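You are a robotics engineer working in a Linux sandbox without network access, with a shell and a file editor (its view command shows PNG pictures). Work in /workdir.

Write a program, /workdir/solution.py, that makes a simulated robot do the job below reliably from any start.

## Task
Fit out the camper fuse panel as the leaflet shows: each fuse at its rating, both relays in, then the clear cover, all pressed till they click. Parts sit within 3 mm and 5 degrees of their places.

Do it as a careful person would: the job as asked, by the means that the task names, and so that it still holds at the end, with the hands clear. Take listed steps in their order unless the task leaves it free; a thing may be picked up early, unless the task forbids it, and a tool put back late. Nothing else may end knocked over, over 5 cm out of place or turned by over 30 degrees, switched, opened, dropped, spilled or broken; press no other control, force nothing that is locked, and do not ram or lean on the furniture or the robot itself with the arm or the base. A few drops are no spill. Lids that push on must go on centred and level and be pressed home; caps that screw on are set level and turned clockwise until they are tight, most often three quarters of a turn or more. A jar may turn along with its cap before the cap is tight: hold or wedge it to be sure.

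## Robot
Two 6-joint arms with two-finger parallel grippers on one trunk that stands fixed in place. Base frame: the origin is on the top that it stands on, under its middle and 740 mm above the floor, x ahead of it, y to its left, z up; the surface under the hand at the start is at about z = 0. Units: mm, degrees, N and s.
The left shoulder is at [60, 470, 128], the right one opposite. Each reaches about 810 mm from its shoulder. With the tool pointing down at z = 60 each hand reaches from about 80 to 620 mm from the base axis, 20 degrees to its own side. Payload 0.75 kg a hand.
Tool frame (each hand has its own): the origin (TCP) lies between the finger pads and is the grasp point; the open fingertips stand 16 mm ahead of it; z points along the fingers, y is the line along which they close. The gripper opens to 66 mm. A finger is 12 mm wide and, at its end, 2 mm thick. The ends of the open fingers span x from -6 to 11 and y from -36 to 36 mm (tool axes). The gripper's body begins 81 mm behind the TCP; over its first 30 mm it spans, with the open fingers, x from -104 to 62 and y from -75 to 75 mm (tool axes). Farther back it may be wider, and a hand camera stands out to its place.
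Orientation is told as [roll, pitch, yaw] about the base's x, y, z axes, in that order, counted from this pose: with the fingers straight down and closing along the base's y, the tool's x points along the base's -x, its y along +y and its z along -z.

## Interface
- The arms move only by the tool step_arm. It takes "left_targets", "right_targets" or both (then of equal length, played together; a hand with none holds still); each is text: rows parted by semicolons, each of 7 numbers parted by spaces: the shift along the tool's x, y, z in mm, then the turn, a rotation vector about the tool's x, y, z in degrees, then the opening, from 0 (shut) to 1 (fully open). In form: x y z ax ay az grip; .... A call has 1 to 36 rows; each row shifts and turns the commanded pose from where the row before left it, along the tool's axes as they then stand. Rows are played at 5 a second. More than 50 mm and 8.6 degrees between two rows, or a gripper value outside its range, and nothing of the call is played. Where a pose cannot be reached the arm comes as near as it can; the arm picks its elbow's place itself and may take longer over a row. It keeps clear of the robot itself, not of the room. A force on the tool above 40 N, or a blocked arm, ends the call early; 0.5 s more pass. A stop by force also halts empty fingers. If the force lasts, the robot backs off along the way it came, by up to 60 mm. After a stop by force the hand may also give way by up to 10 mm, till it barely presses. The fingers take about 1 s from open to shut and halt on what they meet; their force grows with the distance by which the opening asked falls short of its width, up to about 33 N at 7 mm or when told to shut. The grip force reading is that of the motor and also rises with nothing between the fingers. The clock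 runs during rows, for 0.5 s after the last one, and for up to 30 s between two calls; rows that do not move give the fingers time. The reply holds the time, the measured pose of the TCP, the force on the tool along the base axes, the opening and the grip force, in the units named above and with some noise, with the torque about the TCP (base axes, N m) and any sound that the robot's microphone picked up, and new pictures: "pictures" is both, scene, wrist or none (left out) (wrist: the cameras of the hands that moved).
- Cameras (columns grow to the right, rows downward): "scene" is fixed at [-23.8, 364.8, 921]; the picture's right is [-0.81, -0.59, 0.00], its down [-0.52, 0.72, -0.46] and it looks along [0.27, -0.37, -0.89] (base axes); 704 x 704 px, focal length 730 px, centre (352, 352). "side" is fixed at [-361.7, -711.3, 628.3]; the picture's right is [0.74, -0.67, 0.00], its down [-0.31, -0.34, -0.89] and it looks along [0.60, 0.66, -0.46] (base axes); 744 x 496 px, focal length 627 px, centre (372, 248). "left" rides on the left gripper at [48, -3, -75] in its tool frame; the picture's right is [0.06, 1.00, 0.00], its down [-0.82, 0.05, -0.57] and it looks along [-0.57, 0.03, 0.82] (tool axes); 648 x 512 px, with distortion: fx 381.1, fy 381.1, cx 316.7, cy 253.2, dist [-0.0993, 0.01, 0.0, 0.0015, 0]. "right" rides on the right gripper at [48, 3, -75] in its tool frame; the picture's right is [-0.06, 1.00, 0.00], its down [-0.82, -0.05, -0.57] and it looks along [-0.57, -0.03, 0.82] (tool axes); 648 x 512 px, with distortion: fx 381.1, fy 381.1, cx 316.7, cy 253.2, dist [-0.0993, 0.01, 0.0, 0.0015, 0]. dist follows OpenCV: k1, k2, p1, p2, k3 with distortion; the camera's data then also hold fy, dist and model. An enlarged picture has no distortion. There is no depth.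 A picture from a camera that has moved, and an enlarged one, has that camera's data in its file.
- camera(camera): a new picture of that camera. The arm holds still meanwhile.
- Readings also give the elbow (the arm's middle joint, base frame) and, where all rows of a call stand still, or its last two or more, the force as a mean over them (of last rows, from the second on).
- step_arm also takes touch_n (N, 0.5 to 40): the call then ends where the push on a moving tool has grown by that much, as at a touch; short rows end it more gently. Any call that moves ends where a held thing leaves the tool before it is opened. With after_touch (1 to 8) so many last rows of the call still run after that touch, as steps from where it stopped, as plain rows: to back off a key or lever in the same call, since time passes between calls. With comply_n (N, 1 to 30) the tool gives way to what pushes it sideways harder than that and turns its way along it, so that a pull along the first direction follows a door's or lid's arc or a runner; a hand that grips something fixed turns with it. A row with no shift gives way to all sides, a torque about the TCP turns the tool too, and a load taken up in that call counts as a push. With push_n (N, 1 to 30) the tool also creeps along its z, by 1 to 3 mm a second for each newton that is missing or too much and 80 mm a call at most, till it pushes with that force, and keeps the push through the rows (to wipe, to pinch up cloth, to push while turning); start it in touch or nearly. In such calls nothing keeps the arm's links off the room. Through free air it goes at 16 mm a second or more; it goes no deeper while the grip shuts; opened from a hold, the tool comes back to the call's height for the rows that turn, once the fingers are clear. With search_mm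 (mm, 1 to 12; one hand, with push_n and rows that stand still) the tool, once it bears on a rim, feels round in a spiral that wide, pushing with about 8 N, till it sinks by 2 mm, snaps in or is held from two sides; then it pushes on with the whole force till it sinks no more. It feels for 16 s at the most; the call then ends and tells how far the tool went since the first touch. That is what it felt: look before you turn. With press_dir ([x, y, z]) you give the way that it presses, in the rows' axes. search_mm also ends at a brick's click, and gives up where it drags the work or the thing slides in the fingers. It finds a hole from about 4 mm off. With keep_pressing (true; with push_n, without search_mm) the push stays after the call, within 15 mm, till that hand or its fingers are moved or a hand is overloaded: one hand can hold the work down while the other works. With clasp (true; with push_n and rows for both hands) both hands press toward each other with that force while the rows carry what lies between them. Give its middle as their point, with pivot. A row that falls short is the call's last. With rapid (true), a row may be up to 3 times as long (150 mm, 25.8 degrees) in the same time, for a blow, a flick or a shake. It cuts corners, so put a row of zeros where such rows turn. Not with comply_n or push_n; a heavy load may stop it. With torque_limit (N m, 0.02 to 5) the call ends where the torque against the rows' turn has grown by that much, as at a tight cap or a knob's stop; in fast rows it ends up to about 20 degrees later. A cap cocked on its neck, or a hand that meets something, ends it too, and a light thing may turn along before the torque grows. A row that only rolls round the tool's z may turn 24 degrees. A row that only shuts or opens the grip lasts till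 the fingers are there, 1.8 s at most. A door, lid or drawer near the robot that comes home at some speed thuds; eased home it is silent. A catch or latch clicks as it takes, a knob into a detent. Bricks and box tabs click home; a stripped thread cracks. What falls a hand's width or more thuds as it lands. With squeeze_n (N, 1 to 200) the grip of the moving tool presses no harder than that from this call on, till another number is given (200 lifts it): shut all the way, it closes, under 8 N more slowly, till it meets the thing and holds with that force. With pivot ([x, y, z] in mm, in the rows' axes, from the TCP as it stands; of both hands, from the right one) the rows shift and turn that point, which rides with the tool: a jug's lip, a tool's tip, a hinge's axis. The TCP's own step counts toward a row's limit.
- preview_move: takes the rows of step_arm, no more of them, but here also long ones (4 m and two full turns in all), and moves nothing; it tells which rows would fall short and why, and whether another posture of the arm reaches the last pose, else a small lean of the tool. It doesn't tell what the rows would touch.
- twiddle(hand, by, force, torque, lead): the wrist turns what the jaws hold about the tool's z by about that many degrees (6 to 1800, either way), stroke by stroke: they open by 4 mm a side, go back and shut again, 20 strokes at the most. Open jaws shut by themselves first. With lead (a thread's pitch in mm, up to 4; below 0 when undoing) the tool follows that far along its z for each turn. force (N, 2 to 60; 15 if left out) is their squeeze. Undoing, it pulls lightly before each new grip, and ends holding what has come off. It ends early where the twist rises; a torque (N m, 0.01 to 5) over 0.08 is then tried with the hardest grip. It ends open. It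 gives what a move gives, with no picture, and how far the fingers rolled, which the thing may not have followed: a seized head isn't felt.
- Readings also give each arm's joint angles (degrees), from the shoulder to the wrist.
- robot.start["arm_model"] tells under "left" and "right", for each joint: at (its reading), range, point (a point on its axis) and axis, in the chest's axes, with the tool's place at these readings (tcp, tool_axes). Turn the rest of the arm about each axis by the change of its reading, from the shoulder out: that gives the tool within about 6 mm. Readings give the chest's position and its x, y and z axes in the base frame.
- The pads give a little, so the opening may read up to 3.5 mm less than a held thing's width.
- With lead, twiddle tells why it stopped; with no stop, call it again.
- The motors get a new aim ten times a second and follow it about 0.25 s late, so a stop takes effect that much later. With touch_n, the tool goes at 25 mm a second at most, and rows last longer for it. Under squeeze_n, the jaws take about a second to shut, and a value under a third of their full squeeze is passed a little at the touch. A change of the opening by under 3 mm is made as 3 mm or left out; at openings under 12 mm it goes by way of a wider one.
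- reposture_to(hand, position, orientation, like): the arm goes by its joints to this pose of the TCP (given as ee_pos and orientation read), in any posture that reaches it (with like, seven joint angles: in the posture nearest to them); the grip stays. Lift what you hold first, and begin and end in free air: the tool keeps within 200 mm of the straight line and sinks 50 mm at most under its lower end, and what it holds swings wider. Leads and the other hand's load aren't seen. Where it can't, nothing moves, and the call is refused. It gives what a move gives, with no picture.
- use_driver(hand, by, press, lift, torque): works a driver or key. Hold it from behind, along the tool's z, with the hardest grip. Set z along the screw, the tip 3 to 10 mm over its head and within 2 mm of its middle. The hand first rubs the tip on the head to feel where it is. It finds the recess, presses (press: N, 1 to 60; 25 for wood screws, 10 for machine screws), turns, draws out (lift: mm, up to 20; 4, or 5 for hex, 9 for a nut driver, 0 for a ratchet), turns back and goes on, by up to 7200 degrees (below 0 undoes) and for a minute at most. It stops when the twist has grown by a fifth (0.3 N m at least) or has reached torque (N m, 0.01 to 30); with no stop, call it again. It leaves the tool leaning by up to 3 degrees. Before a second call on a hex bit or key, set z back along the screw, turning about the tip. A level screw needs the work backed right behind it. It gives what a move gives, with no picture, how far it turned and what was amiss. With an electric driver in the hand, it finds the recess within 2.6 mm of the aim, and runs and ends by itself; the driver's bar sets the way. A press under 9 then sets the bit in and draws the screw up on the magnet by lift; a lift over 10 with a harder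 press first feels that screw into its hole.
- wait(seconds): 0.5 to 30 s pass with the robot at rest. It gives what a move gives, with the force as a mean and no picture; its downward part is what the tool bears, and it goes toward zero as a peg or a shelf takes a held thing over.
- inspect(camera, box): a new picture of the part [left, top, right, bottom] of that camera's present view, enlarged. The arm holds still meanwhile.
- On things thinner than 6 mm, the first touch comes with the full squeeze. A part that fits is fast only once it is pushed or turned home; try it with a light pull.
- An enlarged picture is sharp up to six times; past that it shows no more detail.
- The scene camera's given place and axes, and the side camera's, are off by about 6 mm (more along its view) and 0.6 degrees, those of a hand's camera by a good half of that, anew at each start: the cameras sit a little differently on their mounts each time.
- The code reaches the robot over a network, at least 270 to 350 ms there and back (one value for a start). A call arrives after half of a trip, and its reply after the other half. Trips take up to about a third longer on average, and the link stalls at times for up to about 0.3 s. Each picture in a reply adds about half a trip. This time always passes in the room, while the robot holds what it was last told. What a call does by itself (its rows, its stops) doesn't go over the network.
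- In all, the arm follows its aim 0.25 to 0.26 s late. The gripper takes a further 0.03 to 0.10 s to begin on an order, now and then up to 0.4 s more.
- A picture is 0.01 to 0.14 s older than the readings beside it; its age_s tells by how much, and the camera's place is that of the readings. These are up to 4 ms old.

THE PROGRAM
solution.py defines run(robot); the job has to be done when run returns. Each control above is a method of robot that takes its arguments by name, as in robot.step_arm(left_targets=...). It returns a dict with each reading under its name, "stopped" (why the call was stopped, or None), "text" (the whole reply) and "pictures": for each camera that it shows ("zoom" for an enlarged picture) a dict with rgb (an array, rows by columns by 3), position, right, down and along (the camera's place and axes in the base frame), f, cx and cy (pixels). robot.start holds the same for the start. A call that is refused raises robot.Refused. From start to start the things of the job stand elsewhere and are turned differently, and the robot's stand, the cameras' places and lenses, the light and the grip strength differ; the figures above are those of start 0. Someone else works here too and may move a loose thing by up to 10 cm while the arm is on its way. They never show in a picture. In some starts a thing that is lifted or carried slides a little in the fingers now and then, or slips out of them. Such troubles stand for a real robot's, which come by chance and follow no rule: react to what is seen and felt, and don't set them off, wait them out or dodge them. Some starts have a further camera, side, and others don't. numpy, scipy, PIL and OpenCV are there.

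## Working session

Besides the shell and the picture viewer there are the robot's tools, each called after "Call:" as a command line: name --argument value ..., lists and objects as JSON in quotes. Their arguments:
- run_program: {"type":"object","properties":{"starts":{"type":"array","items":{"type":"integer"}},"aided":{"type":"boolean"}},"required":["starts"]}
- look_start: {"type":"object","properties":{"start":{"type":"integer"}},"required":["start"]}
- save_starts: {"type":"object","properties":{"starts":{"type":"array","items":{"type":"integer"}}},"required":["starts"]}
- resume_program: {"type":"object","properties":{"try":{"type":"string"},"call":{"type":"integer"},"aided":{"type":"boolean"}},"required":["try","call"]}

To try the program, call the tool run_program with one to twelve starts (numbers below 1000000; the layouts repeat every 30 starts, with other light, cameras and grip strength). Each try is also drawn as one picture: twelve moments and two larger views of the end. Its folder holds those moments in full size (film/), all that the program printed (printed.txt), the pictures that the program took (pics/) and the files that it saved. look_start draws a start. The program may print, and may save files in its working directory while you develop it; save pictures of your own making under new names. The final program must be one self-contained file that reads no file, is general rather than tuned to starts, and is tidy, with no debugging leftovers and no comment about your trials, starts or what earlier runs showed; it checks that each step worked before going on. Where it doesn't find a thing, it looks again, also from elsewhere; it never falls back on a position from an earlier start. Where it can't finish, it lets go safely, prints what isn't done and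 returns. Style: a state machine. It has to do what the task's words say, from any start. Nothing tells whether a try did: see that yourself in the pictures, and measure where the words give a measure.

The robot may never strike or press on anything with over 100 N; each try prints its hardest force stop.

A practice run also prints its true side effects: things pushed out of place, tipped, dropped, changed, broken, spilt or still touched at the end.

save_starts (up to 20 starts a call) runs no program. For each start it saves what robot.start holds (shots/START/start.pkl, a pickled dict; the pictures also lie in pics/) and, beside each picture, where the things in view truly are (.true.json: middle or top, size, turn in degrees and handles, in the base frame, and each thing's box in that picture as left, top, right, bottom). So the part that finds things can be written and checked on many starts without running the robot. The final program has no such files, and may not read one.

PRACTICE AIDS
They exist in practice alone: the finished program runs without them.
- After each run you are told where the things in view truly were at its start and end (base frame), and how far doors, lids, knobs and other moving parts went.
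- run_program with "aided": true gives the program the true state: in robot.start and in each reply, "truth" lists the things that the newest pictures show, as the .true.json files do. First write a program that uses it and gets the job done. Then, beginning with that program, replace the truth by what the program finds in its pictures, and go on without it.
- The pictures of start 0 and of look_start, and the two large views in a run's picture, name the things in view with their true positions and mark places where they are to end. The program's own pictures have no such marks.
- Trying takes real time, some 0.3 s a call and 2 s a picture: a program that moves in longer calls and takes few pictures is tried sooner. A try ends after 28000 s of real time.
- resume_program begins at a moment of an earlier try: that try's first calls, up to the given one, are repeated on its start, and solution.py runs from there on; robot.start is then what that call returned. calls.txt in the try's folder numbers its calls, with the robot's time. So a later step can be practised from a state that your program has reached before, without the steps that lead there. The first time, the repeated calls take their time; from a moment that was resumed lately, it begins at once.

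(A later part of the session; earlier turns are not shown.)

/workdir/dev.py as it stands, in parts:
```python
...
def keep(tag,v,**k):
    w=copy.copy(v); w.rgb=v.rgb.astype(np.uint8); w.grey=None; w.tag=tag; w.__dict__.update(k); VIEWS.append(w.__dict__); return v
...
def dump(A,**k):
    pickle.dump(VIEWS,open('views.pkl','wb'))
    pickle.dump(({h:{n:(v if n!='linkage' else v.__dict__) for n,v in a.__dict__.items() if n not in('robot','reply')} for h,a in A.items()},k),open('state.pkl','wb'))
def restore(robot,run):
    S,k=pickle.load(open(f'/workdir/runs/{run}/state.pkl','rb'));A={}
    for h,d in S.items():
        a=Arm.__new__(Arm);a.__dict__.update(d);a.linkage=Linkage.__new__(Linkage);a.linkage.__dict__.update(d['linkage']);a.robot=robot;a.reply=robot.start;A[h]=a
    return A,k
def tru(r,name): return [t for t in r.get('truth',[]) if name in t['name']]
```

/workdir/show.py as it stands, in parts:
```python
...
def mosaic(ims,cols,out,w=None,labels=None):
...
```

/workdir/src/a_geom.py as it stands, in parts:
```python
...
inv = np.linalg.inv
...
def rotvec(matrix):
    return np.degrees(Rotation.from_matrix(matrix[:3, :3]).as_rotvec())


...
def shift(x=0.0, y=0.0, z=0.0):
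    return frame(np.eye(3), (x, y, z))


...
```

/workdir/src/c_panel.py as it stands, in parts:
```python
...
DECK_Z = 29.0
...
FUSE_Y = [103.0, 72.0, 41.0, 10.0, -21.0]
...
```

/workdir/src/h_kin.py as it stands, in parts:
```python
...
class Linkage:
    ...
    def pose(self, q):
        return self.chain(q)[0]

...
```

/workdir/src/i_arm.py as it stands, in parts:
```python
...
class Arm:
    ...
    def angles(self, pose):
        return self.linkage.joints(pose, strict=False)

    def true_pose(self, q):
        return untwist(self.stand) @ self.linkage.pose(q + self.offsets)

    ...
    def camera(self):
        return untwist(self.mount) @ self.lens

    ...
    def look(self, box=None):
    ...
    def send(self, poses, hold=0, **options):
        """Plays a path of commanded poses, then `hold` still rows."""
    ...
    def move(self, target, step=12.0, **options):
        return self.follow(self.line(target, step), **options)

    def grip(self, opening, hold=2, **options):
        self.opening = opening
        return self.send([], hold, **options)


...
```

```bash
cd /workdir; cat src/i_arm.py dev.py e.py lib.py mk.sh show.py
```

```text
# ---------------------------------------------------------------------------
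# An arm: what its readings are off by, and moves that allow for its friction
# ---------------------------------------------------------------------------
FULL_OPENING = 66.0
# Edges of the finger on the +y side, from its inner face: tip, inner back, outer front.
FINGER_EDGES = np.array([[(11.3, 0.1, 16.2), (-1.6, 0.0, 16.0)],
                         [(-1.6, 0.0, 16.0), (-16.6, 4.2, -24.8)],
                         [(9.4, 4.7, 10.0), (15.4, 17.75, -20.0)]])
KNUCKLE = np.array([(21, 8, -52), (21, 120, -52), (-35, 9, -75), (-35, 120, -75)])
OFFSET_SIGMA = np.array([2.0, 0.4, 0.4, 4.0, 3.0, 3.0])
MOUNT_SIGMA = np.array([0.3, 0.3, 0.3, 3.0, 3.0, 4.0])
FINGER_MOUNT_SIGMA = np.array([0.3, 0.3, 0.3, 0.4, 0.3, 0.6])
STAND_SIGMA = np.array([0.15, 0.15, 0.15, 1.0, 1.0, 1.0])
JOINT_FRICTION = np.array([0.12, 0.8, 0.42, 0.05, 0.2, 0.15])


class Halted(Exception):
    """A move through what should have been free air was stopped."""


class Arm:
    def __init__(self, robot, side):
        self.robot, self.side = robot, side
        start = robot.start
        self.linkage = Linkage(start["arm_model"][side], start["chest position"])
        self.reply = start
        self.command = read_pose(start, side)
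        self.opening = FULL_OPENING
        self.lens = inv(self.command) @ View(start["pictures"][side]).told
        self.offsets = np.zeros(6)
        self.mount, self.mount_prior = np.zeros(6), (np.zeros(6), MOUNT_SIGMA)
        self.stand = np.zeros(6)
        self.lag = {1: JOINT_FRICTION.copy(), -1: -JOINT_FRICTION}
        self.sightings = []

    # --- where it is -------------------------------------------------------
    def angles(self, pose):
        return self.linkage.joints(pose, strict=False)

    def true_pose(self, q):
        return untwist(self.stand) @ self.linkage.pose(q + self.offsets)

    def joints_for(self, pose, **limits):
        """The readings at which the tool truly has this pose; None if out of reach."""
        q = self.linkage.joints(inv(untwist(self.stand)) @ pose, **limits)
        return None if q is None else q - self.offsets

    @property
    def q(self):
        return self.angles(read_pose(self.reply, self.side))

    @property
    def pose(self):
        return self.true_pose(self.q)

    @property
    def width(self):
        return self.reply[self.side + "_grip_width"]

    @property
    def force(self):
        return np.array(self.reply[self.side + "_force"])

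    @property
    def camera(self):
        return untwist(self.mount) @ self.lens

    def place_view(self, view):
        """Gives a picture of this hand its camera's true pose, and marks the fingers in it."""
        view.q = self.angles(view.told @ inv(self.lens))
        view.tool = self.true_pose(view.q)
        view.pose = view.tool @ self.camera
        view.hidden[:] = 0
        for side in (-1, 1):
            finger = view.tool @ np.diag([1.0, side, 1.0, 1.0]) @ shift(y=view.width / 2)
            margin = view.focal[0] * 0.012
            view.hide(finger, np.vstack([FINGER_EDGES.reshape(-1, 3), (21.8, 31.7, -52)]), margin)
            view.hide(finger, np.vstack([FINGER_EDGES[1], KNUCKLE]) + [0, 1, 0], margin)
        return view

    def look(self, box=None):
        if box is None:
            picture = self.robot.camera(camera=self.side)["pictures"][self.side]
        else:
            box = [int(round(edge)) for edge in box]
            picture = self.robot.inspect(camera=self.side, box=box)["pictures"]["zoom"]
        view = View(picture)
        view.width = self.width
        return self.place_view(view)

    def find_fingers(self, views):
        """Learns how the camera sits on its mount from the open fingers' outline."""
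        image = np.max([np.log(view.grey + 20) for view in views], axis=0)
        points, directions, middles = [], [], []
        for side in (-1, 1):
            edges = (FINGER_EDGES + [0, views[0].width / 2, 0]) * [1, side, 1]
            for (a, b), count in zip(edges, (6, 10, 10)):
                points += list(a + np.outer(np.linspace(0.15, 0.85, count), b - a))
                directions += [(b - a) / norm(b - a)] * count
                middles += [edges.mean((0, 1))] * count
        points, directions, middles = map(np.array, (points, directions, middles))
        view = copy.copy(views[0])
        view.pose, view.hidden = np.eye(4), np.zeros_like(view.hidden)
        pose = np.eye(4)
        for reach in (40, 25, 12, 6, 4):
            pixels, normals, values, shown = cross_profiles(view, image, inv(self.lens) @ pose,
                                                            points, directions, reach, middles)
            offsets, good = best_steps(values[:, 2:] - values[:, :-2], shown, 0.25)
            view.pose = self.lens
            pose, error, _ = solve_pose(view, pose, points[good],
                                        (pixels + offsets[:, None] * normals)[good], normals[good],
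                                        np.eye(4), MOUNT_SIGMA, reach * 0.15)
            view.pose = np.eye(4)
        if (abs(error) < 0.7).sum() > 0.7 * len(points):
            self.mount = twist(inv(pose))
            self.mount_prior = (self.mount.copy(), FINGER_MOUNT_SIGMA)

    # --- moving ------------------------------------------------------------
    def send(self, poses, hold=0, **options):
        """Plays a path of commanded poses, then `hold` still rows."""
        grip = float(np.clip(self.opening / FULL_OPENING, 0, 1))
        steps = []
        for pose in poses:
            step = twist(inv(self.command) @ pose)
            parts = int(max(norm(step[:3]) / 8.0, norm(step[3:]) / 45.0)) + 1
            path = [self.command @ untwist(step * i / parts) for i in range(parts + 1)]
            steps += [twist(inv(a) @ b) for a, b in zip(path, path[1:])]
            self.command = pose
        steps += [np.zeros(6)] * hold
        for first in range(0, len(steps), 36):
            rows = ";".join(" ".join(f"{value:.3f}" for value in (*step[3:], *step[:3], grip))
                            for step in steps[first:first + 36])
            self.reply = self.robot.step_arm(**{self.side + "_targets": rows}, **options)
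            if self.reply["stopped"]:
                self.command = read_pose(self.reply, self.side)
                break
        return self.reply

    def follow(self, path, hold=1, **options):
        """Goes through joint readings, leading each joint by what it has been seen to lag."""
        begin = self.q
        lead = self.angles(self.command) - begin
        poses, turning_point, heading = [], begin.copy(), np.zeros(6)
        for q in path:
            moved = abs(q - turning_point) > 0.04
            heading[moved] = np.sign(q - turning_point)[moved]
            turning_point[moved] = q[moved]
            wanted = np.where(heading > 0, self.lag[1], np.where(heading < 0, self.lag[-1], lead))
            poses.append(self.linkage.pose(q + wanted))
        self.send(poses, hold, **options)
        if not self.reply["stopped"] and not options.keys() & {"touch_n", "push_n"}:
            lag = self.angles(self.command) - self.q
            for sense in (1, -1):
                slid = (heading == sense) & (abs(self.q - begin) > 0.15)
                stuck = (heading == sense) & ~slid & (sense * (lag - self.lag[sense]) > 0)
                self.lag[sense] += np.where(slid, 0.7, 1.0 * stuck) * (lag - self.lag[sense])
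        return self.reply

    def line(self, target, step=12.0):
        """Joint readings along the straight way to a true pose."""
        here = self.pose
        way = twist(inv(here) @ target)
        count = int(max(norm(way[3:]) / step, norm(way[:3]) / 5.0)) + 1
        return [self.joints_for(between(here, target, i / count), strict=False)
                for i in range(1, count + 1)]

    def move(self, target, step=12.0, **options):
        return self.follow(self.line(target, step), **options)

    def grip(self, opening, hold=2, **options):
        self.opening = opening
        return self.send([], hold, **options)


def calibrate(arms, panel):
    """Fits the arms' joint offsets and camera mounts, and the panel's pose, to all sightings."""
    arms = [arm for arm in arms if arm.sightings]

    def misfit(x):
        pose = flat(*x[:3])
        terms = []
        for arm, own in zip(arms, x[3:].reshape(-1, 3, 6)):
            offsets, mount, stand = own
            camera, base = untwist(mount) @ arm.lens, inv(pose) @ untwist(stand)
            terms += [offsets / OFFSET_SIGMA, (mount - arm.mount_prior[0]) / arm.mount_prior[1],
                      stand / STAND_SIGMA]
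            terms += [weight @ twist(inv(base @ arm.linkage.pose(q + offsets) @ camera @ seen))
                      for q, seen, weight in arm.sightings]
        return np.concatenate(terms)

    first = np.concatenate([[panel[0, 3], panel[1, 3], yaw_of(panel)]]
                           + [np.r_[arm.offsets, arm.mount, arm.stand] for arm in arms])
    x = least_squares(misfit, first, loss="soft_l1", f_scale=2.0, max_nfev=15, ftol=1e-4).x
    for arm, own in zip(arms, x[3:].reshape(-1, 3, 6)):
        arm.offsets, arm.mount, arm.stand = own.copy()
    return flat(*x[:3])


def sighting(view, pose, firmness):
    """What one picture tells of the panel: joint readings, pose in the camera, weight."""
    spread = 4 * inv(firmness) + np.diag([0.06, 0.1, 0.05, 0.25, 0.25, 0.25]) ** 2
    return view.q, inv(view.pose) @ pose, np.linalg.cholesky(inv(spread)).T

import pickle,os
np.set_printoptions(suppress=True,precision=2,linewidth=170)
PAN={0:(350,-50),1:(400,-100),2:(350,-50),3:(350,-100),4:(350,-100),5:(350,-150),6:(350,-100),7:(400,-100),8:(400,-150),9:(400,-100),10:(350,0),11:(400,-50),12:(400,-50),13:(400,-50),14:(400,-50),15:(350,-50),16:(400,-50),17:(400,0),18:(400,-100),19:(350,-50),20:(400,0),21:(400,-50),22:(400,-50),23:(400,-150),24:(400,-100),25:(400,-50),26:(400,0),27:(400,0),28:(400,-100),29:(400,-50)}
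def startno():
    return int(os.getcwd().split('start')[-1].split('_')[0].split('-')[0])
VIEWS=[]
def keep(tag,v,**k):
    w=copy.copy(v); w.rgb=v.rgb.astype(np.uint8); w.grey=None; w.tag=tag; w.__dict__.update(k); VIEWS.append(w.__dict__); return v
def say(tag,a,target=None):
    r=a.reply; P=a.pose
    extra=[l for l in r['text'].split('\n') if not l.startswith(('t:','left_','right_','left j','right j','chest','pict'))]
    print(tag,a.side[0],'t',r['t'],'p',P[:3,3],*(('err',P[:3,3]-target[:3,3],rotvec(P@inv(target))) if target is not None else ()),'F',r[a.side+'_force'],'w',a.width,r[a.side+'_grasp_force'],r['stopped'] or '',extra or '')
def swing(a,B):
    q0=a.q;q1=a.joints_for(B,strict=False);n=int(abs(q1-q0).max()/5)+3
    a.follow([q0+(q1-q0)*i/n for i in range(1,n+1)])
def settle(a,B,n=4,tol=.5,tag='settle',ztol=1.5):
    for i in range(n):
        a.move(B); say(tag,a,B); e=a.pose[:3,3]-B[:3,3]
        if norm(e[:2])<tol and abs(e[2])<ztol: break
def devcal(robot,sides=('right','left')):
    A={h:Arm(robot,h) for h in('left','right')}; panel=flat(*PAN[startno()%30],0); px,py=panel[:2,3]
    park={'left':tool_pose([250,380,260],-20),'right':tool_pose([250,-400,260],20)}
    for h in sides:
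        a=A[h];swing(A['left' if h=='right' else 'right'],park['left' if h=='right' else 'right']);vs=[];s=1 if h=='left' else -1
        for P in(tool_pose([px-60,py+s*60,200],0,0),tool_pose([px-20,py+s*60,150],-s*90,0),tool_pose([px-40,py+s*140,150],-s*80,25),tool_pose([px-130,py+s*30,160],0,25),tool_pose([px-20,py+s*70,170],s*70,-15)):
            if a.joints_for(P) is None: print('unreach');continue
            swing(a,P); v=a.look(); vs.append(v); best=None
            for dx,dy in((0,0),(0,20),(0,-20),(20,0),(-20,0)):
                x=track_panel(v,panel@shift(dx,dy),18,(8,8,8,30,30,30))
                if x and (best is None or len(x[1])>len(best[1])): best=x
                if best and len(best[1])>=12: break
            if best and len(best[1])>=8:
                a.sightings.append(sighting(v,best[0],best[2])); e=twist(inv(panel)@best[0]); panel=calibrate(A.values(),panel); print('cal',h,len(best[1]),e,twist(panel))
            else: print('cal fail')
            keep('cal',v,side=h)
        print(a.mount); a.find_fingers(vs); print(a.mount); panel=calibrate(A.values(),panel); print(h,a.offsets,a.mount,a.stand,twist(panel))
    return A,panel,park
def dump(A,**k):
    pickle.dump(VIEWS,open('views.pkl','wb'))
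    pickle.dump(({h:{n:(v if n!='linkage' else v.__dict__) for n,v in a.__dict__.items() if n not in('robot','reply')} for h,a in A.items()},k),open('state.pkl','wb'))
def restore(robot,run):
    S,k=pickle.load(open(f'/workdir/runs/{run}/state.pkl','rb'));A={}
    for h,d in S.items():
        a=Arm.__new__(Arm);a.__dict__.update(d);a.linkage=Linkage.__new__(Linkage);a.linkage.__dict__.update(d['linkage']);a.robot=robot;a.reply=robot.start;A[h]=a
    return A,k
def tru(r,name): return [t for t in r.get('truth',[]) if name in t['name']]
def run(robot):
    A,panel,park=devcal(robot); a=A['left']
    f=tru(robot.start,'green')[0]; F=flat(*f['centre'][:2],f['yaw']+90,20)
    G=F@tool_pose([0,0,21],-90)@shift(x=-3)
    a.opening=46
    swing(a,shift(z=90)@G); say('high',a); keep('fh',a.look(),side='left',F=F)
    a.move(shift(z=35)@G); say('pre',a,shift(z=35)@G); keep('fp',a.look([170,20,470,260]),side='left',F=F)
    settle(a,G); keep('fg',a.look([200,100,440,290]),side='left',F=F)
    a.grip(0,3); say('grip',a,G); H=inv(a.pose)@F; keep('fc',a.look([200,100,440,290]),side='left',F=F)
    a.move(shift(z=60)@a.pose,step=6); say('lift',a); keep('fl',a.look([200,100,440,290]),side='left',H=H)
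    S=panel@shift(0,FUSE_Y[0],DECK_Z)
    swing(a,shift(z=60)@S@inv(H)); settle(a,shift(z=22)@S@inv(H)); keep('fs',a.look(),side='left',H=H); keep('fs',a.look([170,20,470,260]),side='left',H=H)
    print(robot.camera(camera='scene').get('truth'))
    a.send([],1)
    dump(A,panel=panel,H=H,park=park)
import glob,pickle,json,os,sys,time
for _f in sorted(glob.glob('/workdir/src/[a-y]_*.py')): exec(compile(open(_f).read(),_f,'exec'))
from show import mosaic
np.set_printoptions(suppress=True,precision=2,linewidth=170)
def start(i): return pickle.load(open(f'/workdir/shots/{i}/start.pkl','rb'))
def truth(i):
    T={}
    for f in glob.glob(f'/workdir/shots/{i}/pics/*.true.json'):
        for t in json.load(open(f))['things']: T[(t['name'],tuple(t['centre']))]=t
    return list(T.values())
def loadpic(f):
    p={k:(np.array(v) if isinstance(v,list) else v) for k,v in json.load(open(f[:-4]+'.json')).items()}; p['rgb']=cv2.imread(f)[...,::-1].copy(); return p
def bgr(v): return np.ascontiguousarray(v.rgb[...,::-1].astype(np.uint8))
def drawpts(im,uv,c=(0,0,255),r=1):
    for p in np.reshape(uv,(-1,2)):
        if abs(p).max()<5000: cv2.circle(im,tuple(int(x) for x in np.rint(p*16)),r*16,c,-1,cv2.LINE_AA,4)
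PAN={0:(350,-50),1:(400,-100),2:(350,-50),3:(350,-100),4:(350,-100),5:(350,-150),6:(350,-100),7:(400,-100),8:(400,-150),9:(400,-100),10:(350,0),11:(400,-50),12:(400,-50),13:(400,-50),14:(400,-50),15:(350,-50),16:(400,-50),17:(400,0),18:(400,-100),19:(350,-50),20:(400,0),21:(400,-50),22:(400,-50),23:(400,-150),24:(400,-100),25:(400,-50),26:(400,0),27:(400,0),28:(400,-100),29:(400,-50)}
cat src/[a-y]_*.py dev.py ${1:-e.py} > solution.py
import sys,cv2,numpy as np
def mosaic(ims,cols,out,w=None,labels=None):
    ims=[cv2.imread(i) if isinstance(i,str) else i for i in ims]
    if w: ims=[cv2.resize(i,None,fx=w/max(i.shape[:2]),fy=w/max(i.shape[:2]),interpolation=cv2.INTER_AREA) for i in ims]
    H=max(i.shape[0] for i in ims);W=max(i.shape[1] for i in ims)
    rows=(len(ims)+cols-1)//cols
    M=np.zeros((rows*H,cols*W,3),np.uint8)
    for k,i in enumerate(ims):
        M[k//cols*H:k//cols*H+i.shape[0],k%cols*W:k%cols*W+i.shape[1]]=i
        if labels: cv2.putText(M,str(labels[k]),(k%cols*W+4,k//cols*H+16),0,.55,(0,0,255),2)
    cv2.imwrite(out,M)
if __name__=='__main__':
    mosaic(sys.argv[3:],int(sys.argv[1]),'v/a.png',int(sys.argv[2]) or None,[f.split('/')[-1][:-4] for f in sys.argv[3:]])
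```

```bash
cd /workdir; cat runs/007_start15/printed.txt | cut -c1-260 | head -70; cat runs/007_start15/calls.txt | cut -c1-150 | tail -20; ls runs/007_start15 runs/007_start15/pics
```

```text
cal right 12 [ -2.9   -5.05   0.47  14.91 -12.61   4.03] [  0.     0.     0.49 350.12 -50.04   0.  ]
cal right 17 [-2.44 -1.54  0.06  3.07 -2.99 -2.33] [  0.     0.     0.4  341.25 -37.22   0.  ]
cal right 15 [-0.17  0.5  -0.06  0.92 -2.29  0.68] [  0.     0.     1.65 338.91 -38.29   0.  ]
cal right 15 [-0.   -0.37 -0.11  1.04 -0.08 -0.65] [  0.     0.     1.74 339.74 -37.93   0.  ]
cal right 10 [-0.3  -0.54  0.01  0.02 -0.93 -0.18] [  0.     0.     1.48 339.36 -38.62   0.  ]
[-0.05 -0.3  -0.01 -2.58  2.24  3.6 ]
[ 0.17 -0.15 -0.11 -2.45  1.97  3.54]
right [ 0.   -0.11  0.09  4.92 -0.36 -1.26] [-0.08 -0.33 -0.12 -2.51  2.13  3.61] [ 0.05  0.02 -0.    0.   -0.    0.45] [  0.     0.     1.52 339.34 -38.62   0.  ]
cal left 14 [ -3.04   2.08  -0.39  -4.99 -23.08   8.21] [  0.     0.     1.66 339.34 -38.8    0.  ]
cal left 16 [-1.2   2.5   0.13  4.77 -0.31  2.54] [  0.     0.     0.3  348.55 -44.77   0.  ]
cal left 18 [ 0.    0.28  0.1  -0.43  0.35  0.3 ] [  0.     0.     0.42 348.06 -44.75   0.  ]
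cal left 11 [-0.14 -0.19 -0.01  0.02 -0.1   0.55] [  0.     0.     0.34 348.37 -44.75   0.  ]
cal left 10 [-0.05  0.19  0.02 -0.14 -0.18  0.38] [  0.     0.     0.31 348.57 -44.86   0.  ]
[ 0.15  0.13  0.01 -3.03  0.52  3.5 ]
[-0.01  0.03 -0.23 -2.67  0.53  3.62]
left [ 0.88  0.33  0.07 -3.98  1.32 -0.91] [ 0.16  0.1  -0.22 -2.92  0.54  3.6 ] [ 0.02  0.03  0.   -0.03  0.15 -0.49] [  0.     0.     0.32 348.51 -44.85   0.  ]
high l t 69.9 p [190.04  80.13 128.39] F [5.0, -10.8, 1.4] w 46.1 0.1  
pre l t 72.4 p [189.09  78.78  75.51] err [-0.75 -0.23 -0.49] [ 0.02 -0.02  0.46] F [0.8, -2.9, 4.3] w 46.1 0.2  
settle l t 74.5 p [190.07  79.02  42.37] err [0.23 0.01 1.37] [ 0.08 -0.03  0.03] F [0.9, -2.9, 4.5] w 46.1 0.1  
grip l t 76.8 p [190.72  79.32  41.76] err [0.88 0.32 0.76] [-0.03 -0.03  0.42] F [0.8, -3.6, 12.2] w 27.8 33.6  
lift l t 80.5 p [190.3   80.46 102.78] F [0.7, 0.7, -5.6] w 27.8 33.1  
settle l t 85.5 p [350.43  55.51  73.84] err [ 1.62 -0.    1.08] [-0.2  -0.03 -0.1 ] F [2.0, -3.4, 4.1] w 27.8 32.9  
settle l t 86.8 p [349.23  55.93  71.37] err [ 0.43  0.41 -1.39] [-0.01  0.07 -0.12] F [0.3, 0.8, 3.3] w 27.8 32.9  
settle l t 88.0 p [348.82  56.21  72.58] err [ 0.02  0.69 -0.18] [ 0.39 -0.13 -0.18] F [3.9, -4.9, -2.0] w 27.8 33.4  
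settle l t 89.3 p [348.76  56.03  72.88] err [-0.04  0.52  0.12] [0.08 0.16 0.1 ] F [4.2, -5.8, -1.5] w 27.8 33.4  
[{'name': 'blue blade fuse', 'centre': [199.0, 242.0, 24.0], 'size': [8.0, 29.0, 34.0], 'yaw': -92.0, 'tilt': 0, 'foot_top_z': [7.0, 42.0]}, {'name': 'yellow blade fuse', 'centre': [197.0, 202.0, 24.0], 'size': [8.0, 29.0, 34.0], 'yaw': -92.0, 'tilt': 0, 'foot
22 61.7 s camera
23 69.9 s step_arm
24 70.2 s camera
25 72.4 s step_arm
26 72.7 s inspect
27 74.5 s step_arm
28 74.8 s inspect
29 76.8 s step_arm
30 77.1 s inspect
31 80.5 s step_arm
32 80.8 s inspect
33 83.6 s step_arm
34 85.5 s step_arm
35 86.8 s step_arm
36 88.0 s step_arm
37 89.3 s step_arm
38 89.7 s camera
39 90.2 s inspect
40 90.7 s camera
41 91.9 s step_arm
runs/007_start15:
calls.txt
film
film.png
pics
printed.txt
solution.py
state.pkl
views.pkl

runs/007_start15/pics:
000_left.json
000_left.png
000_right.json
000_right.png
000_scene.json
000_scene.png
000_side.json
000_side.png
004_right.json
004_right.png
007_right.json
007_right.png
009_right.json
009_right.png
012_right.json
012_right.png
014_right.json
014_right.png
018_left.json
018_left.png
021_left.json
021_left.png
023_left.json
023_left.png
027_left.json
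027_left.png
029_left.json
029_left.png
032_left.json
032_left.png
034_zoom.json
034_zoom.png
036_zoom.json
036_zoom.png
039_zoom.json
039_zoom.png
041_zoom.json
041_zoom.png
049_left.json
049_left.png
050_zoom.json
050_zoom.png
051_scene.json
051_scene.png
```

View /workdir/start0/pics/000_scene.png

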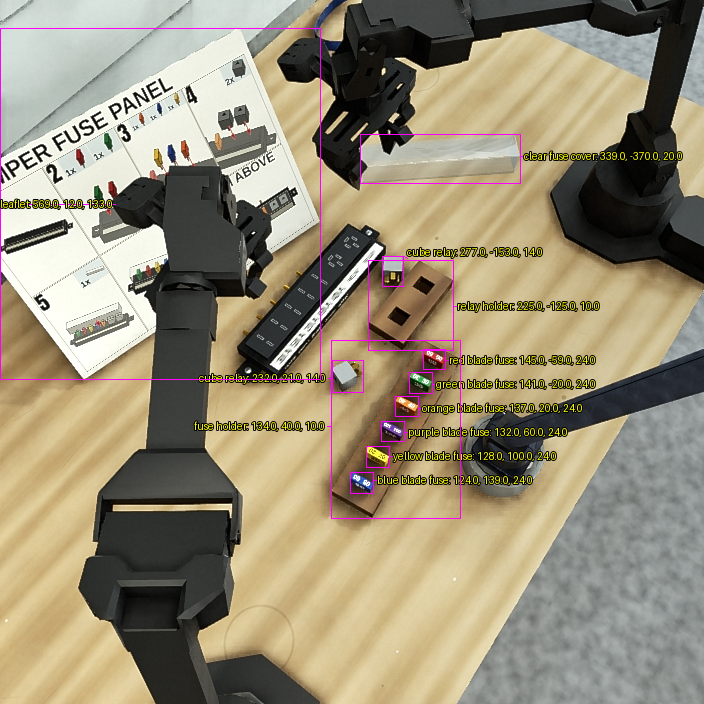

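```bash
cd /workdir; python3 show.py 3 560 runs/007_start15/pics/032_left.png runs/007_start15/pics/034_zoom.png runs/007_start15/pics/036_zoom.png runs/007_start15/pics/041_zoom.png runs/007_start15/pics/049_left.png runs/007_start15/pics/050_zoom.png
```

```text
(no output)
```

View /workdir/v/a.png

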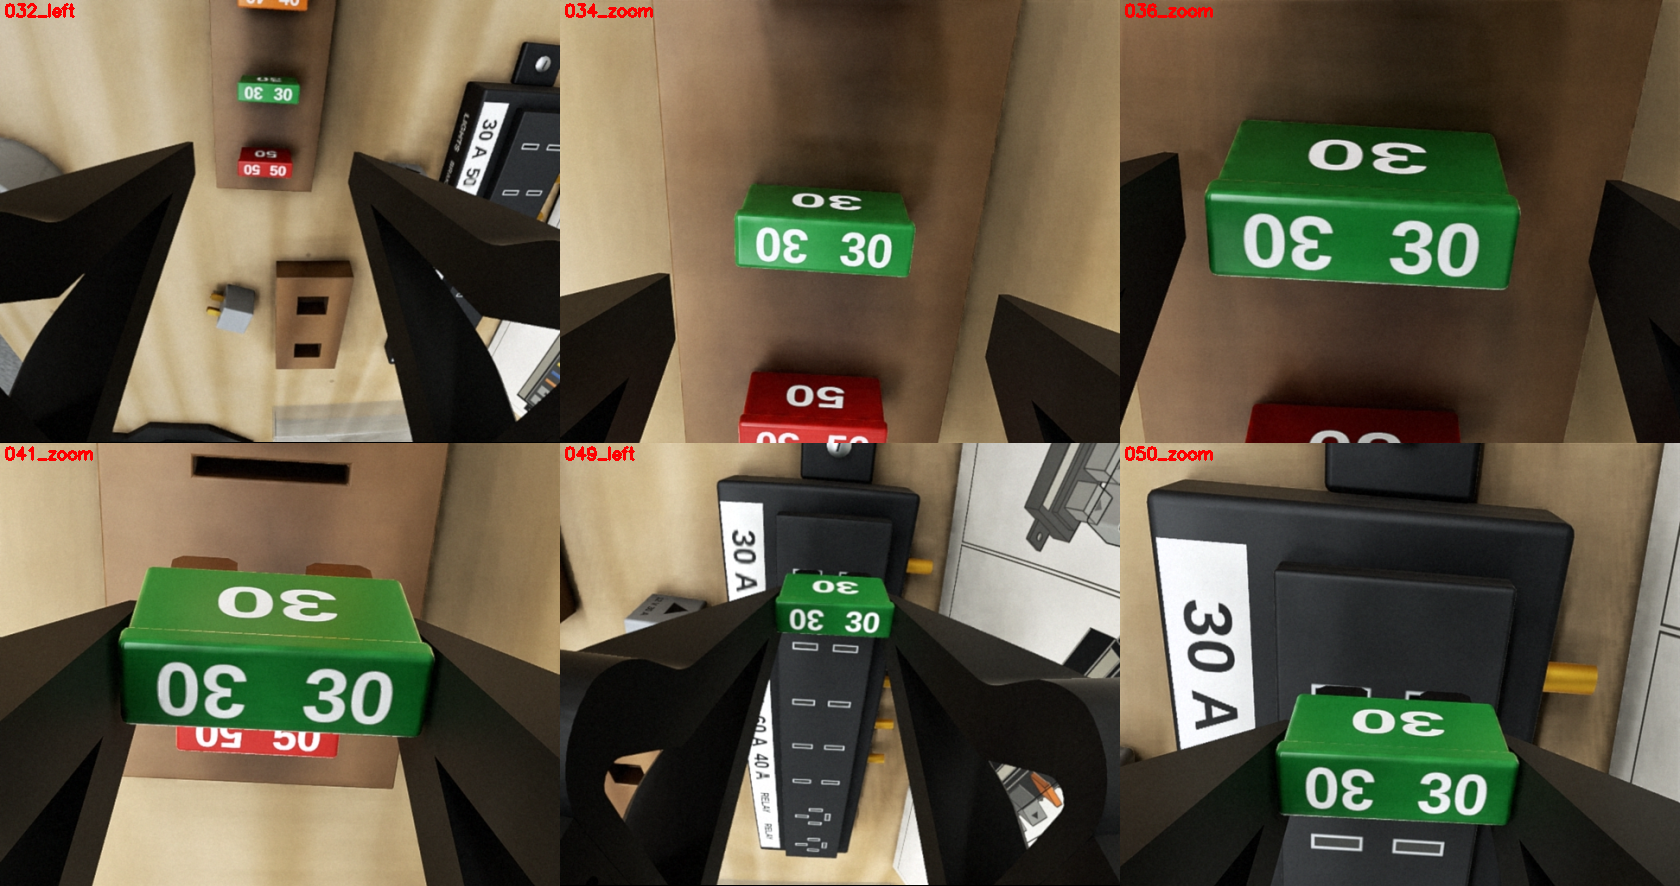

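```bash
cd /workdir; cat > e.py <<'EOF'
def run(robot):
    A,k=restore(robot,'007_start15'); a=A['left']; panel=k['panel']; H=k['H']
    S=panel@shift(0,FUSE_Y[0],DECK_Z)
    def rep(tag):
        F=inv(S)@a.pose@H; C=inv(S)@a.true_pose(a.angles(a.command))@H
        r=a.reply
        extra=[l for l in r['text'].split('\n') if not l.startswith(('t:','left_','right_','left j','right j','chest','pict'))]
        print(tag,'t',r['t'],'fuse',F[:3,3],rotvec(F),'cmd',C[:3,3],'F',a.force,r['stopped'] or '',extra or '')
    rep('start')
    for z in (16,13,11,9,7,5,3,1,-1,-3,-5,-8,-11):
        a.move(shift(z=z)@S@inv(H),hold=1) if z==16 else a.send([a.linkage.pose(a.angles(a.command))@shift(z=last-z)],1)
        last=z
        rep(f'z{z}')
        if z in (11,5,-11): keep('fs',a.look(),side='left',H=H); keep('fs',a.look([170,20,470,260]),side='left',H=H)
        if a.reply['stopped']: break
    a.grip(46,3); rep('open')
    a.move(shift(z=50)@a.pose); keep('fo',a.look(),side='left',H=H); keep('fo',a.look([170,20,470,260]),side='left',H=H)
    print(tru(robot.camera(camera='scene'),'green'))
    dump(A,**k)
EOF
sh mk.sh
```

```text
(no output)
```

Call:
resume_program --try "007_start15" --call 41 --aided true

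```text
start 15: the program ran to its end; ended at 116 s after 24 calls; force stops 0; side effects: none; picture: runs/008_start15/film.png
truly, at the start (base frame, mm): blue blade fuse middle [199.0, 241.0, 24.0], turned -93.0 degrees; yellow blade fuse middle [196.0, 202.0, 24.0], turned -93.0 degrees; orange blade fuse middle [192.0, 122.0, 24.0], turned -93.0 degrees; green blade fuse middle [190.0, 82.0, 24.0], turned -93.0 degrees; red blade fuse middle [188.0, 42.0, 24.0], turned -93.0 degrees; cube relay middle [155.0, -101.0, 14.0], turned 162.0 degrees; cube relay middle [276.0, 9.0, 14.0], turned -93.0 degrees; clear fuse cover middle [319.0, -329.0, 20.0], turned 3.0 degrees; leaflet middle [506.0, -26.0, 133.0], turned -84.0 degrees; relay holder middle [225.0, -125.0, 10.0], turned -90.0 degrees; purple blade fuse middle [194.0, 162.0, 24.0], turned -93.0 degrees; fuse holder middle [193.0, 142.0, 10.0], turned -93.0 degrees
truly, at the end (base frame, mm): blue blade fuse middle [199.0, 242.0, 24.0], turned -92.0 degrees; yellow blade fuse middle [197.0, 202.0, 24.0], turned -92.0 degrees; orange blade fuse middle [194.0, 122.0, 24.0], turned -92.0 degrees; green blade fuse middle [352.0, 29.0, 34.0], turned -169.0 degrees; red blade fuse middle [191.0, 42.0, 24.0], turned -92.0 degrees; cube relay middle [155.0, -101.0, 14.0], turned 162.0 degrees; cube relay middle [276.0, 9.0, 14.0], turned -93.0 degrees; clear fuse cover middle [319.0, -329.0, 20.0], turned 3.0 degrees; leaflet middle [506.0, -26.0, 133.0], turned -84.0 degrees; fuse holder middle [195.0, 142.0, 10.0], turned -92.0 degrees; purple blade fuse middle [196.0, 162.0, 24.0], turned -92.0 degrees; relay holder middle [225.0, -125.0, 10.0], turned -90.0 degrees; safety goggles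 middle [620.0, -550.0, 37.0], turned -76.0 degrees
start t 91.9 fuse [-0.29  0.85 22.53] [0.08 0.16 0.1 ] cmd [ 1.02 -1.04 35.05] F [ 3.6 -5.7 -2.1]  
z16 t 93.1 fuse [ 0.54 -0.25 16.78] [-0.33 -0.24  0.12] cmd [-1.69 -0.36 11.31] F [ 1.6 -1.7  4.7]  
z13 t 94.3 fuse [ 0.49 -0.65 13.28] [-0.33 -0.23 -0.01] cmd [-1.85 -0.56  8.32] F [ 2.1 -2.   4.2]  
z11 t 95.5 fuse [ 0.19 -0.75 12.88] [-0.33 -0.23 -0.02] cmd [-1.96 -0.69  6.32] F [ 2.3 -1.6  9.2]  
z9 t 97.7 fuse [ 0.23 -0.86 12.89] [-0.33 -0.33 -0.02] cmd [-2.07 -0.82  4.33] F [ 3.3 -2.5 14.4]  
z7 t 99.0 fuse [ 0.41 -1.2  12.86] [-0.43 -0.33 -0.02] cmd [-2.18 -0.94  2.34] F [ 3.8 -3.3 16.8]  
z5 t 100.2 fuse [ 1.02 -1.89 12.62] [-0.63 -0.44 -0.03] cmd [-2.29 -1.07  0.34] F [ 2.8 -1.5 18.9]  
z3 t 102.4 fuse [ 1.35 -2.35 12.61] [-0.72 -0.54 -0.03] cmd [-2.4  -1.2  -1.65] F [ 0.7  1.2 18.8]  
z1 t 103.6 fuse [ 1.39 -3.59 12.26] [-1.02 -0.75 -0.05] cmd [-2.52 -1.33 -3.65] F [ 1.4 -3.  20.6]  
z-1 t 104.9 fuse [ 1.42 -4.14 12.15] [-1.12 -0.85 -0.15] cmd [-2.63 -1.46 -5.64] F [ 1.9 -1.6 21. ]  
z-3 t 106.1 fuse [ 1.44 -4.83 12.22] [-1.32 -0.95 -0.16] cmd [-2.74 -1.6  -7.63] F [ 1.3 -1.9 21.2]  
z-5 t 107.4 fuse [ 1.77 -6.38 11.37] [-1.62 -1.16 -0.18] cmd [-2.85 -1.73 -9.63] F [ 3.4 -2.  21.9]  
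z-8 t 108.6 fuse [ 1.76 -7.61 10.91] [-1.92 -1.27 -0.19] cmd [ -3.02  -1.92 -12.62] F [ 0.2 -0.4 21.4]  
z-11 t 109.9 fuse [ 1.56 -9.84  9.71] [-2.42 -1.47 -0.32] cmd [ -3.19  -2.12 -15.61] F [ 2.4 -4.2 22.4]  
open t 112.5 fuse [ 2.14 -5.63 -5.73] [-1.05 -0.8  -0.21] cmd [ -3.19  -2.12 -15.61] F [ 2.8 -2.5  9.8]  
[{'name': 'green blade fuse', 'centre': [352.0, 29.0, 34.0], 'size': [8.0, 29.0, 34.0], 'yaw': -169.0, 'tilt': 90, 'foot_top_z': [30.0, 39.0]}]
```

```bash
cd /workdir; ls runs/008_start15/pics | grep png; python3 show.py 4 480 $(ls runs/008_start15/pics/*.png | tail -9 | head -8)
```

```text
058_left.png
059_zoom.png
063_left.png
064_zoom.png
074_left.png
075_zoom.png
079_left.png
080_zoom.png
081_scene.png
```

View /workdir/v/a.png

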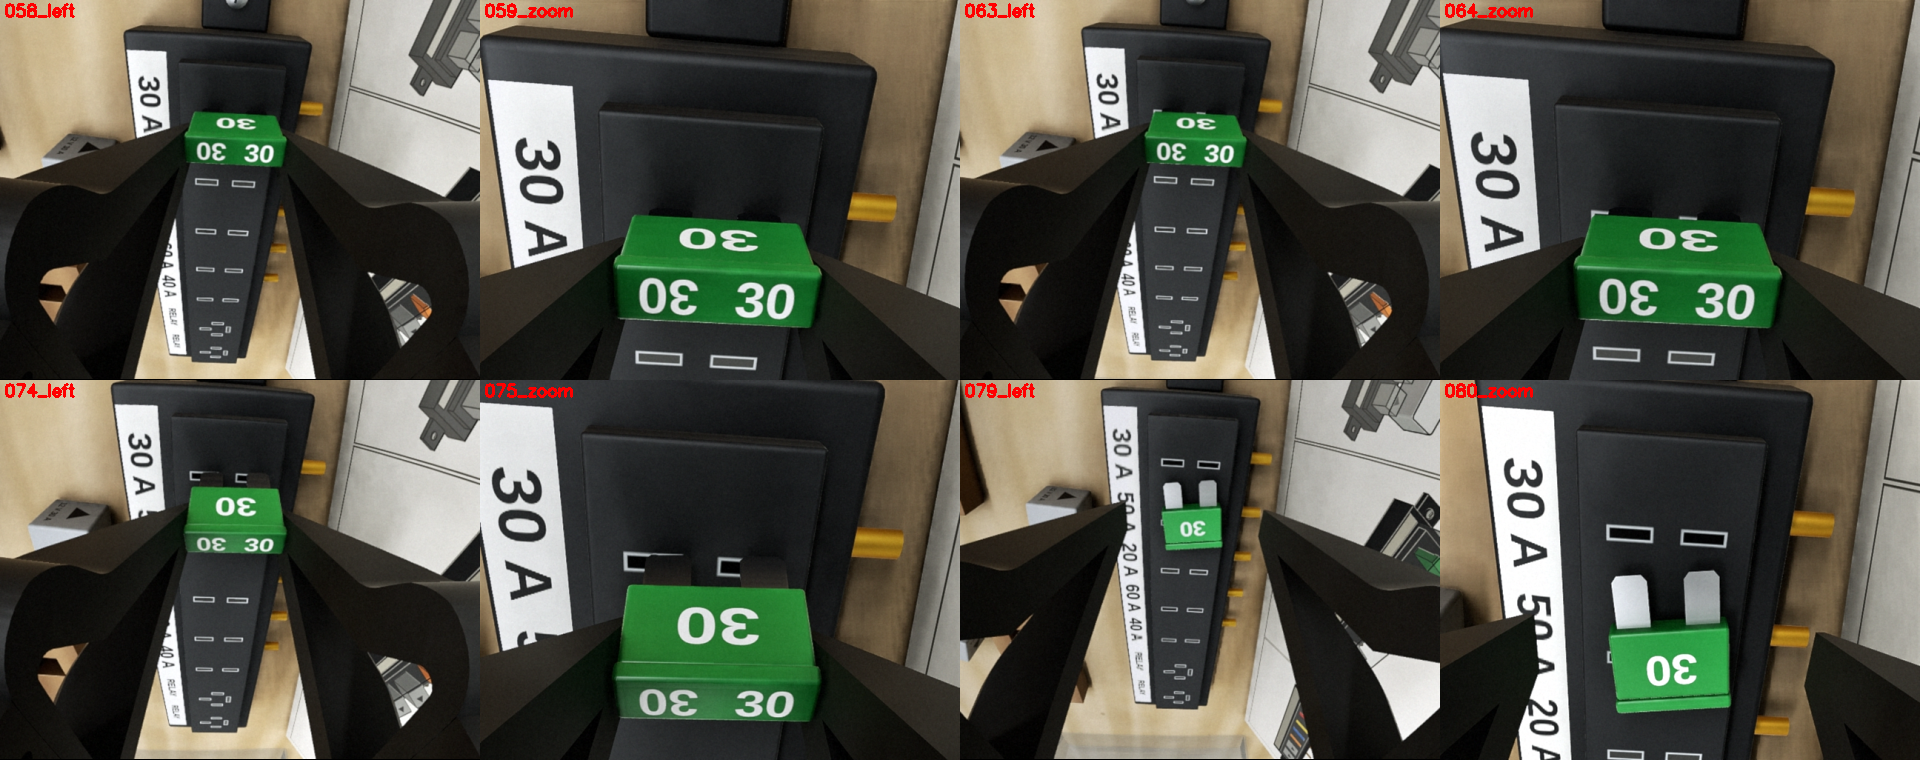

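```bash
cd /workdir; python3 - <<'EOF'
import cv2
from show import mosaic
a=cv2.imread('runs/008_start15/pics/080_zoom.png')[220:480,150:380]
b=cv2.imread('runs/008_start15/pics/059_zoom.png')[240:500,150:490]
c=cv2.imread('runs/007_start15/pics/041_zoom.png')[100:380,120:530]
b=(255*(b/255.)**.55).astype('uint8')
mosaic([cv2.resize(x,None,fx=s,fy=s,interpolation=cv2.INTER_CUBIC) for x,s in((a,2.6),(b,2.0),(c,1.7))],3,'v/a.png')
EOF
```

```text
(no output)
```

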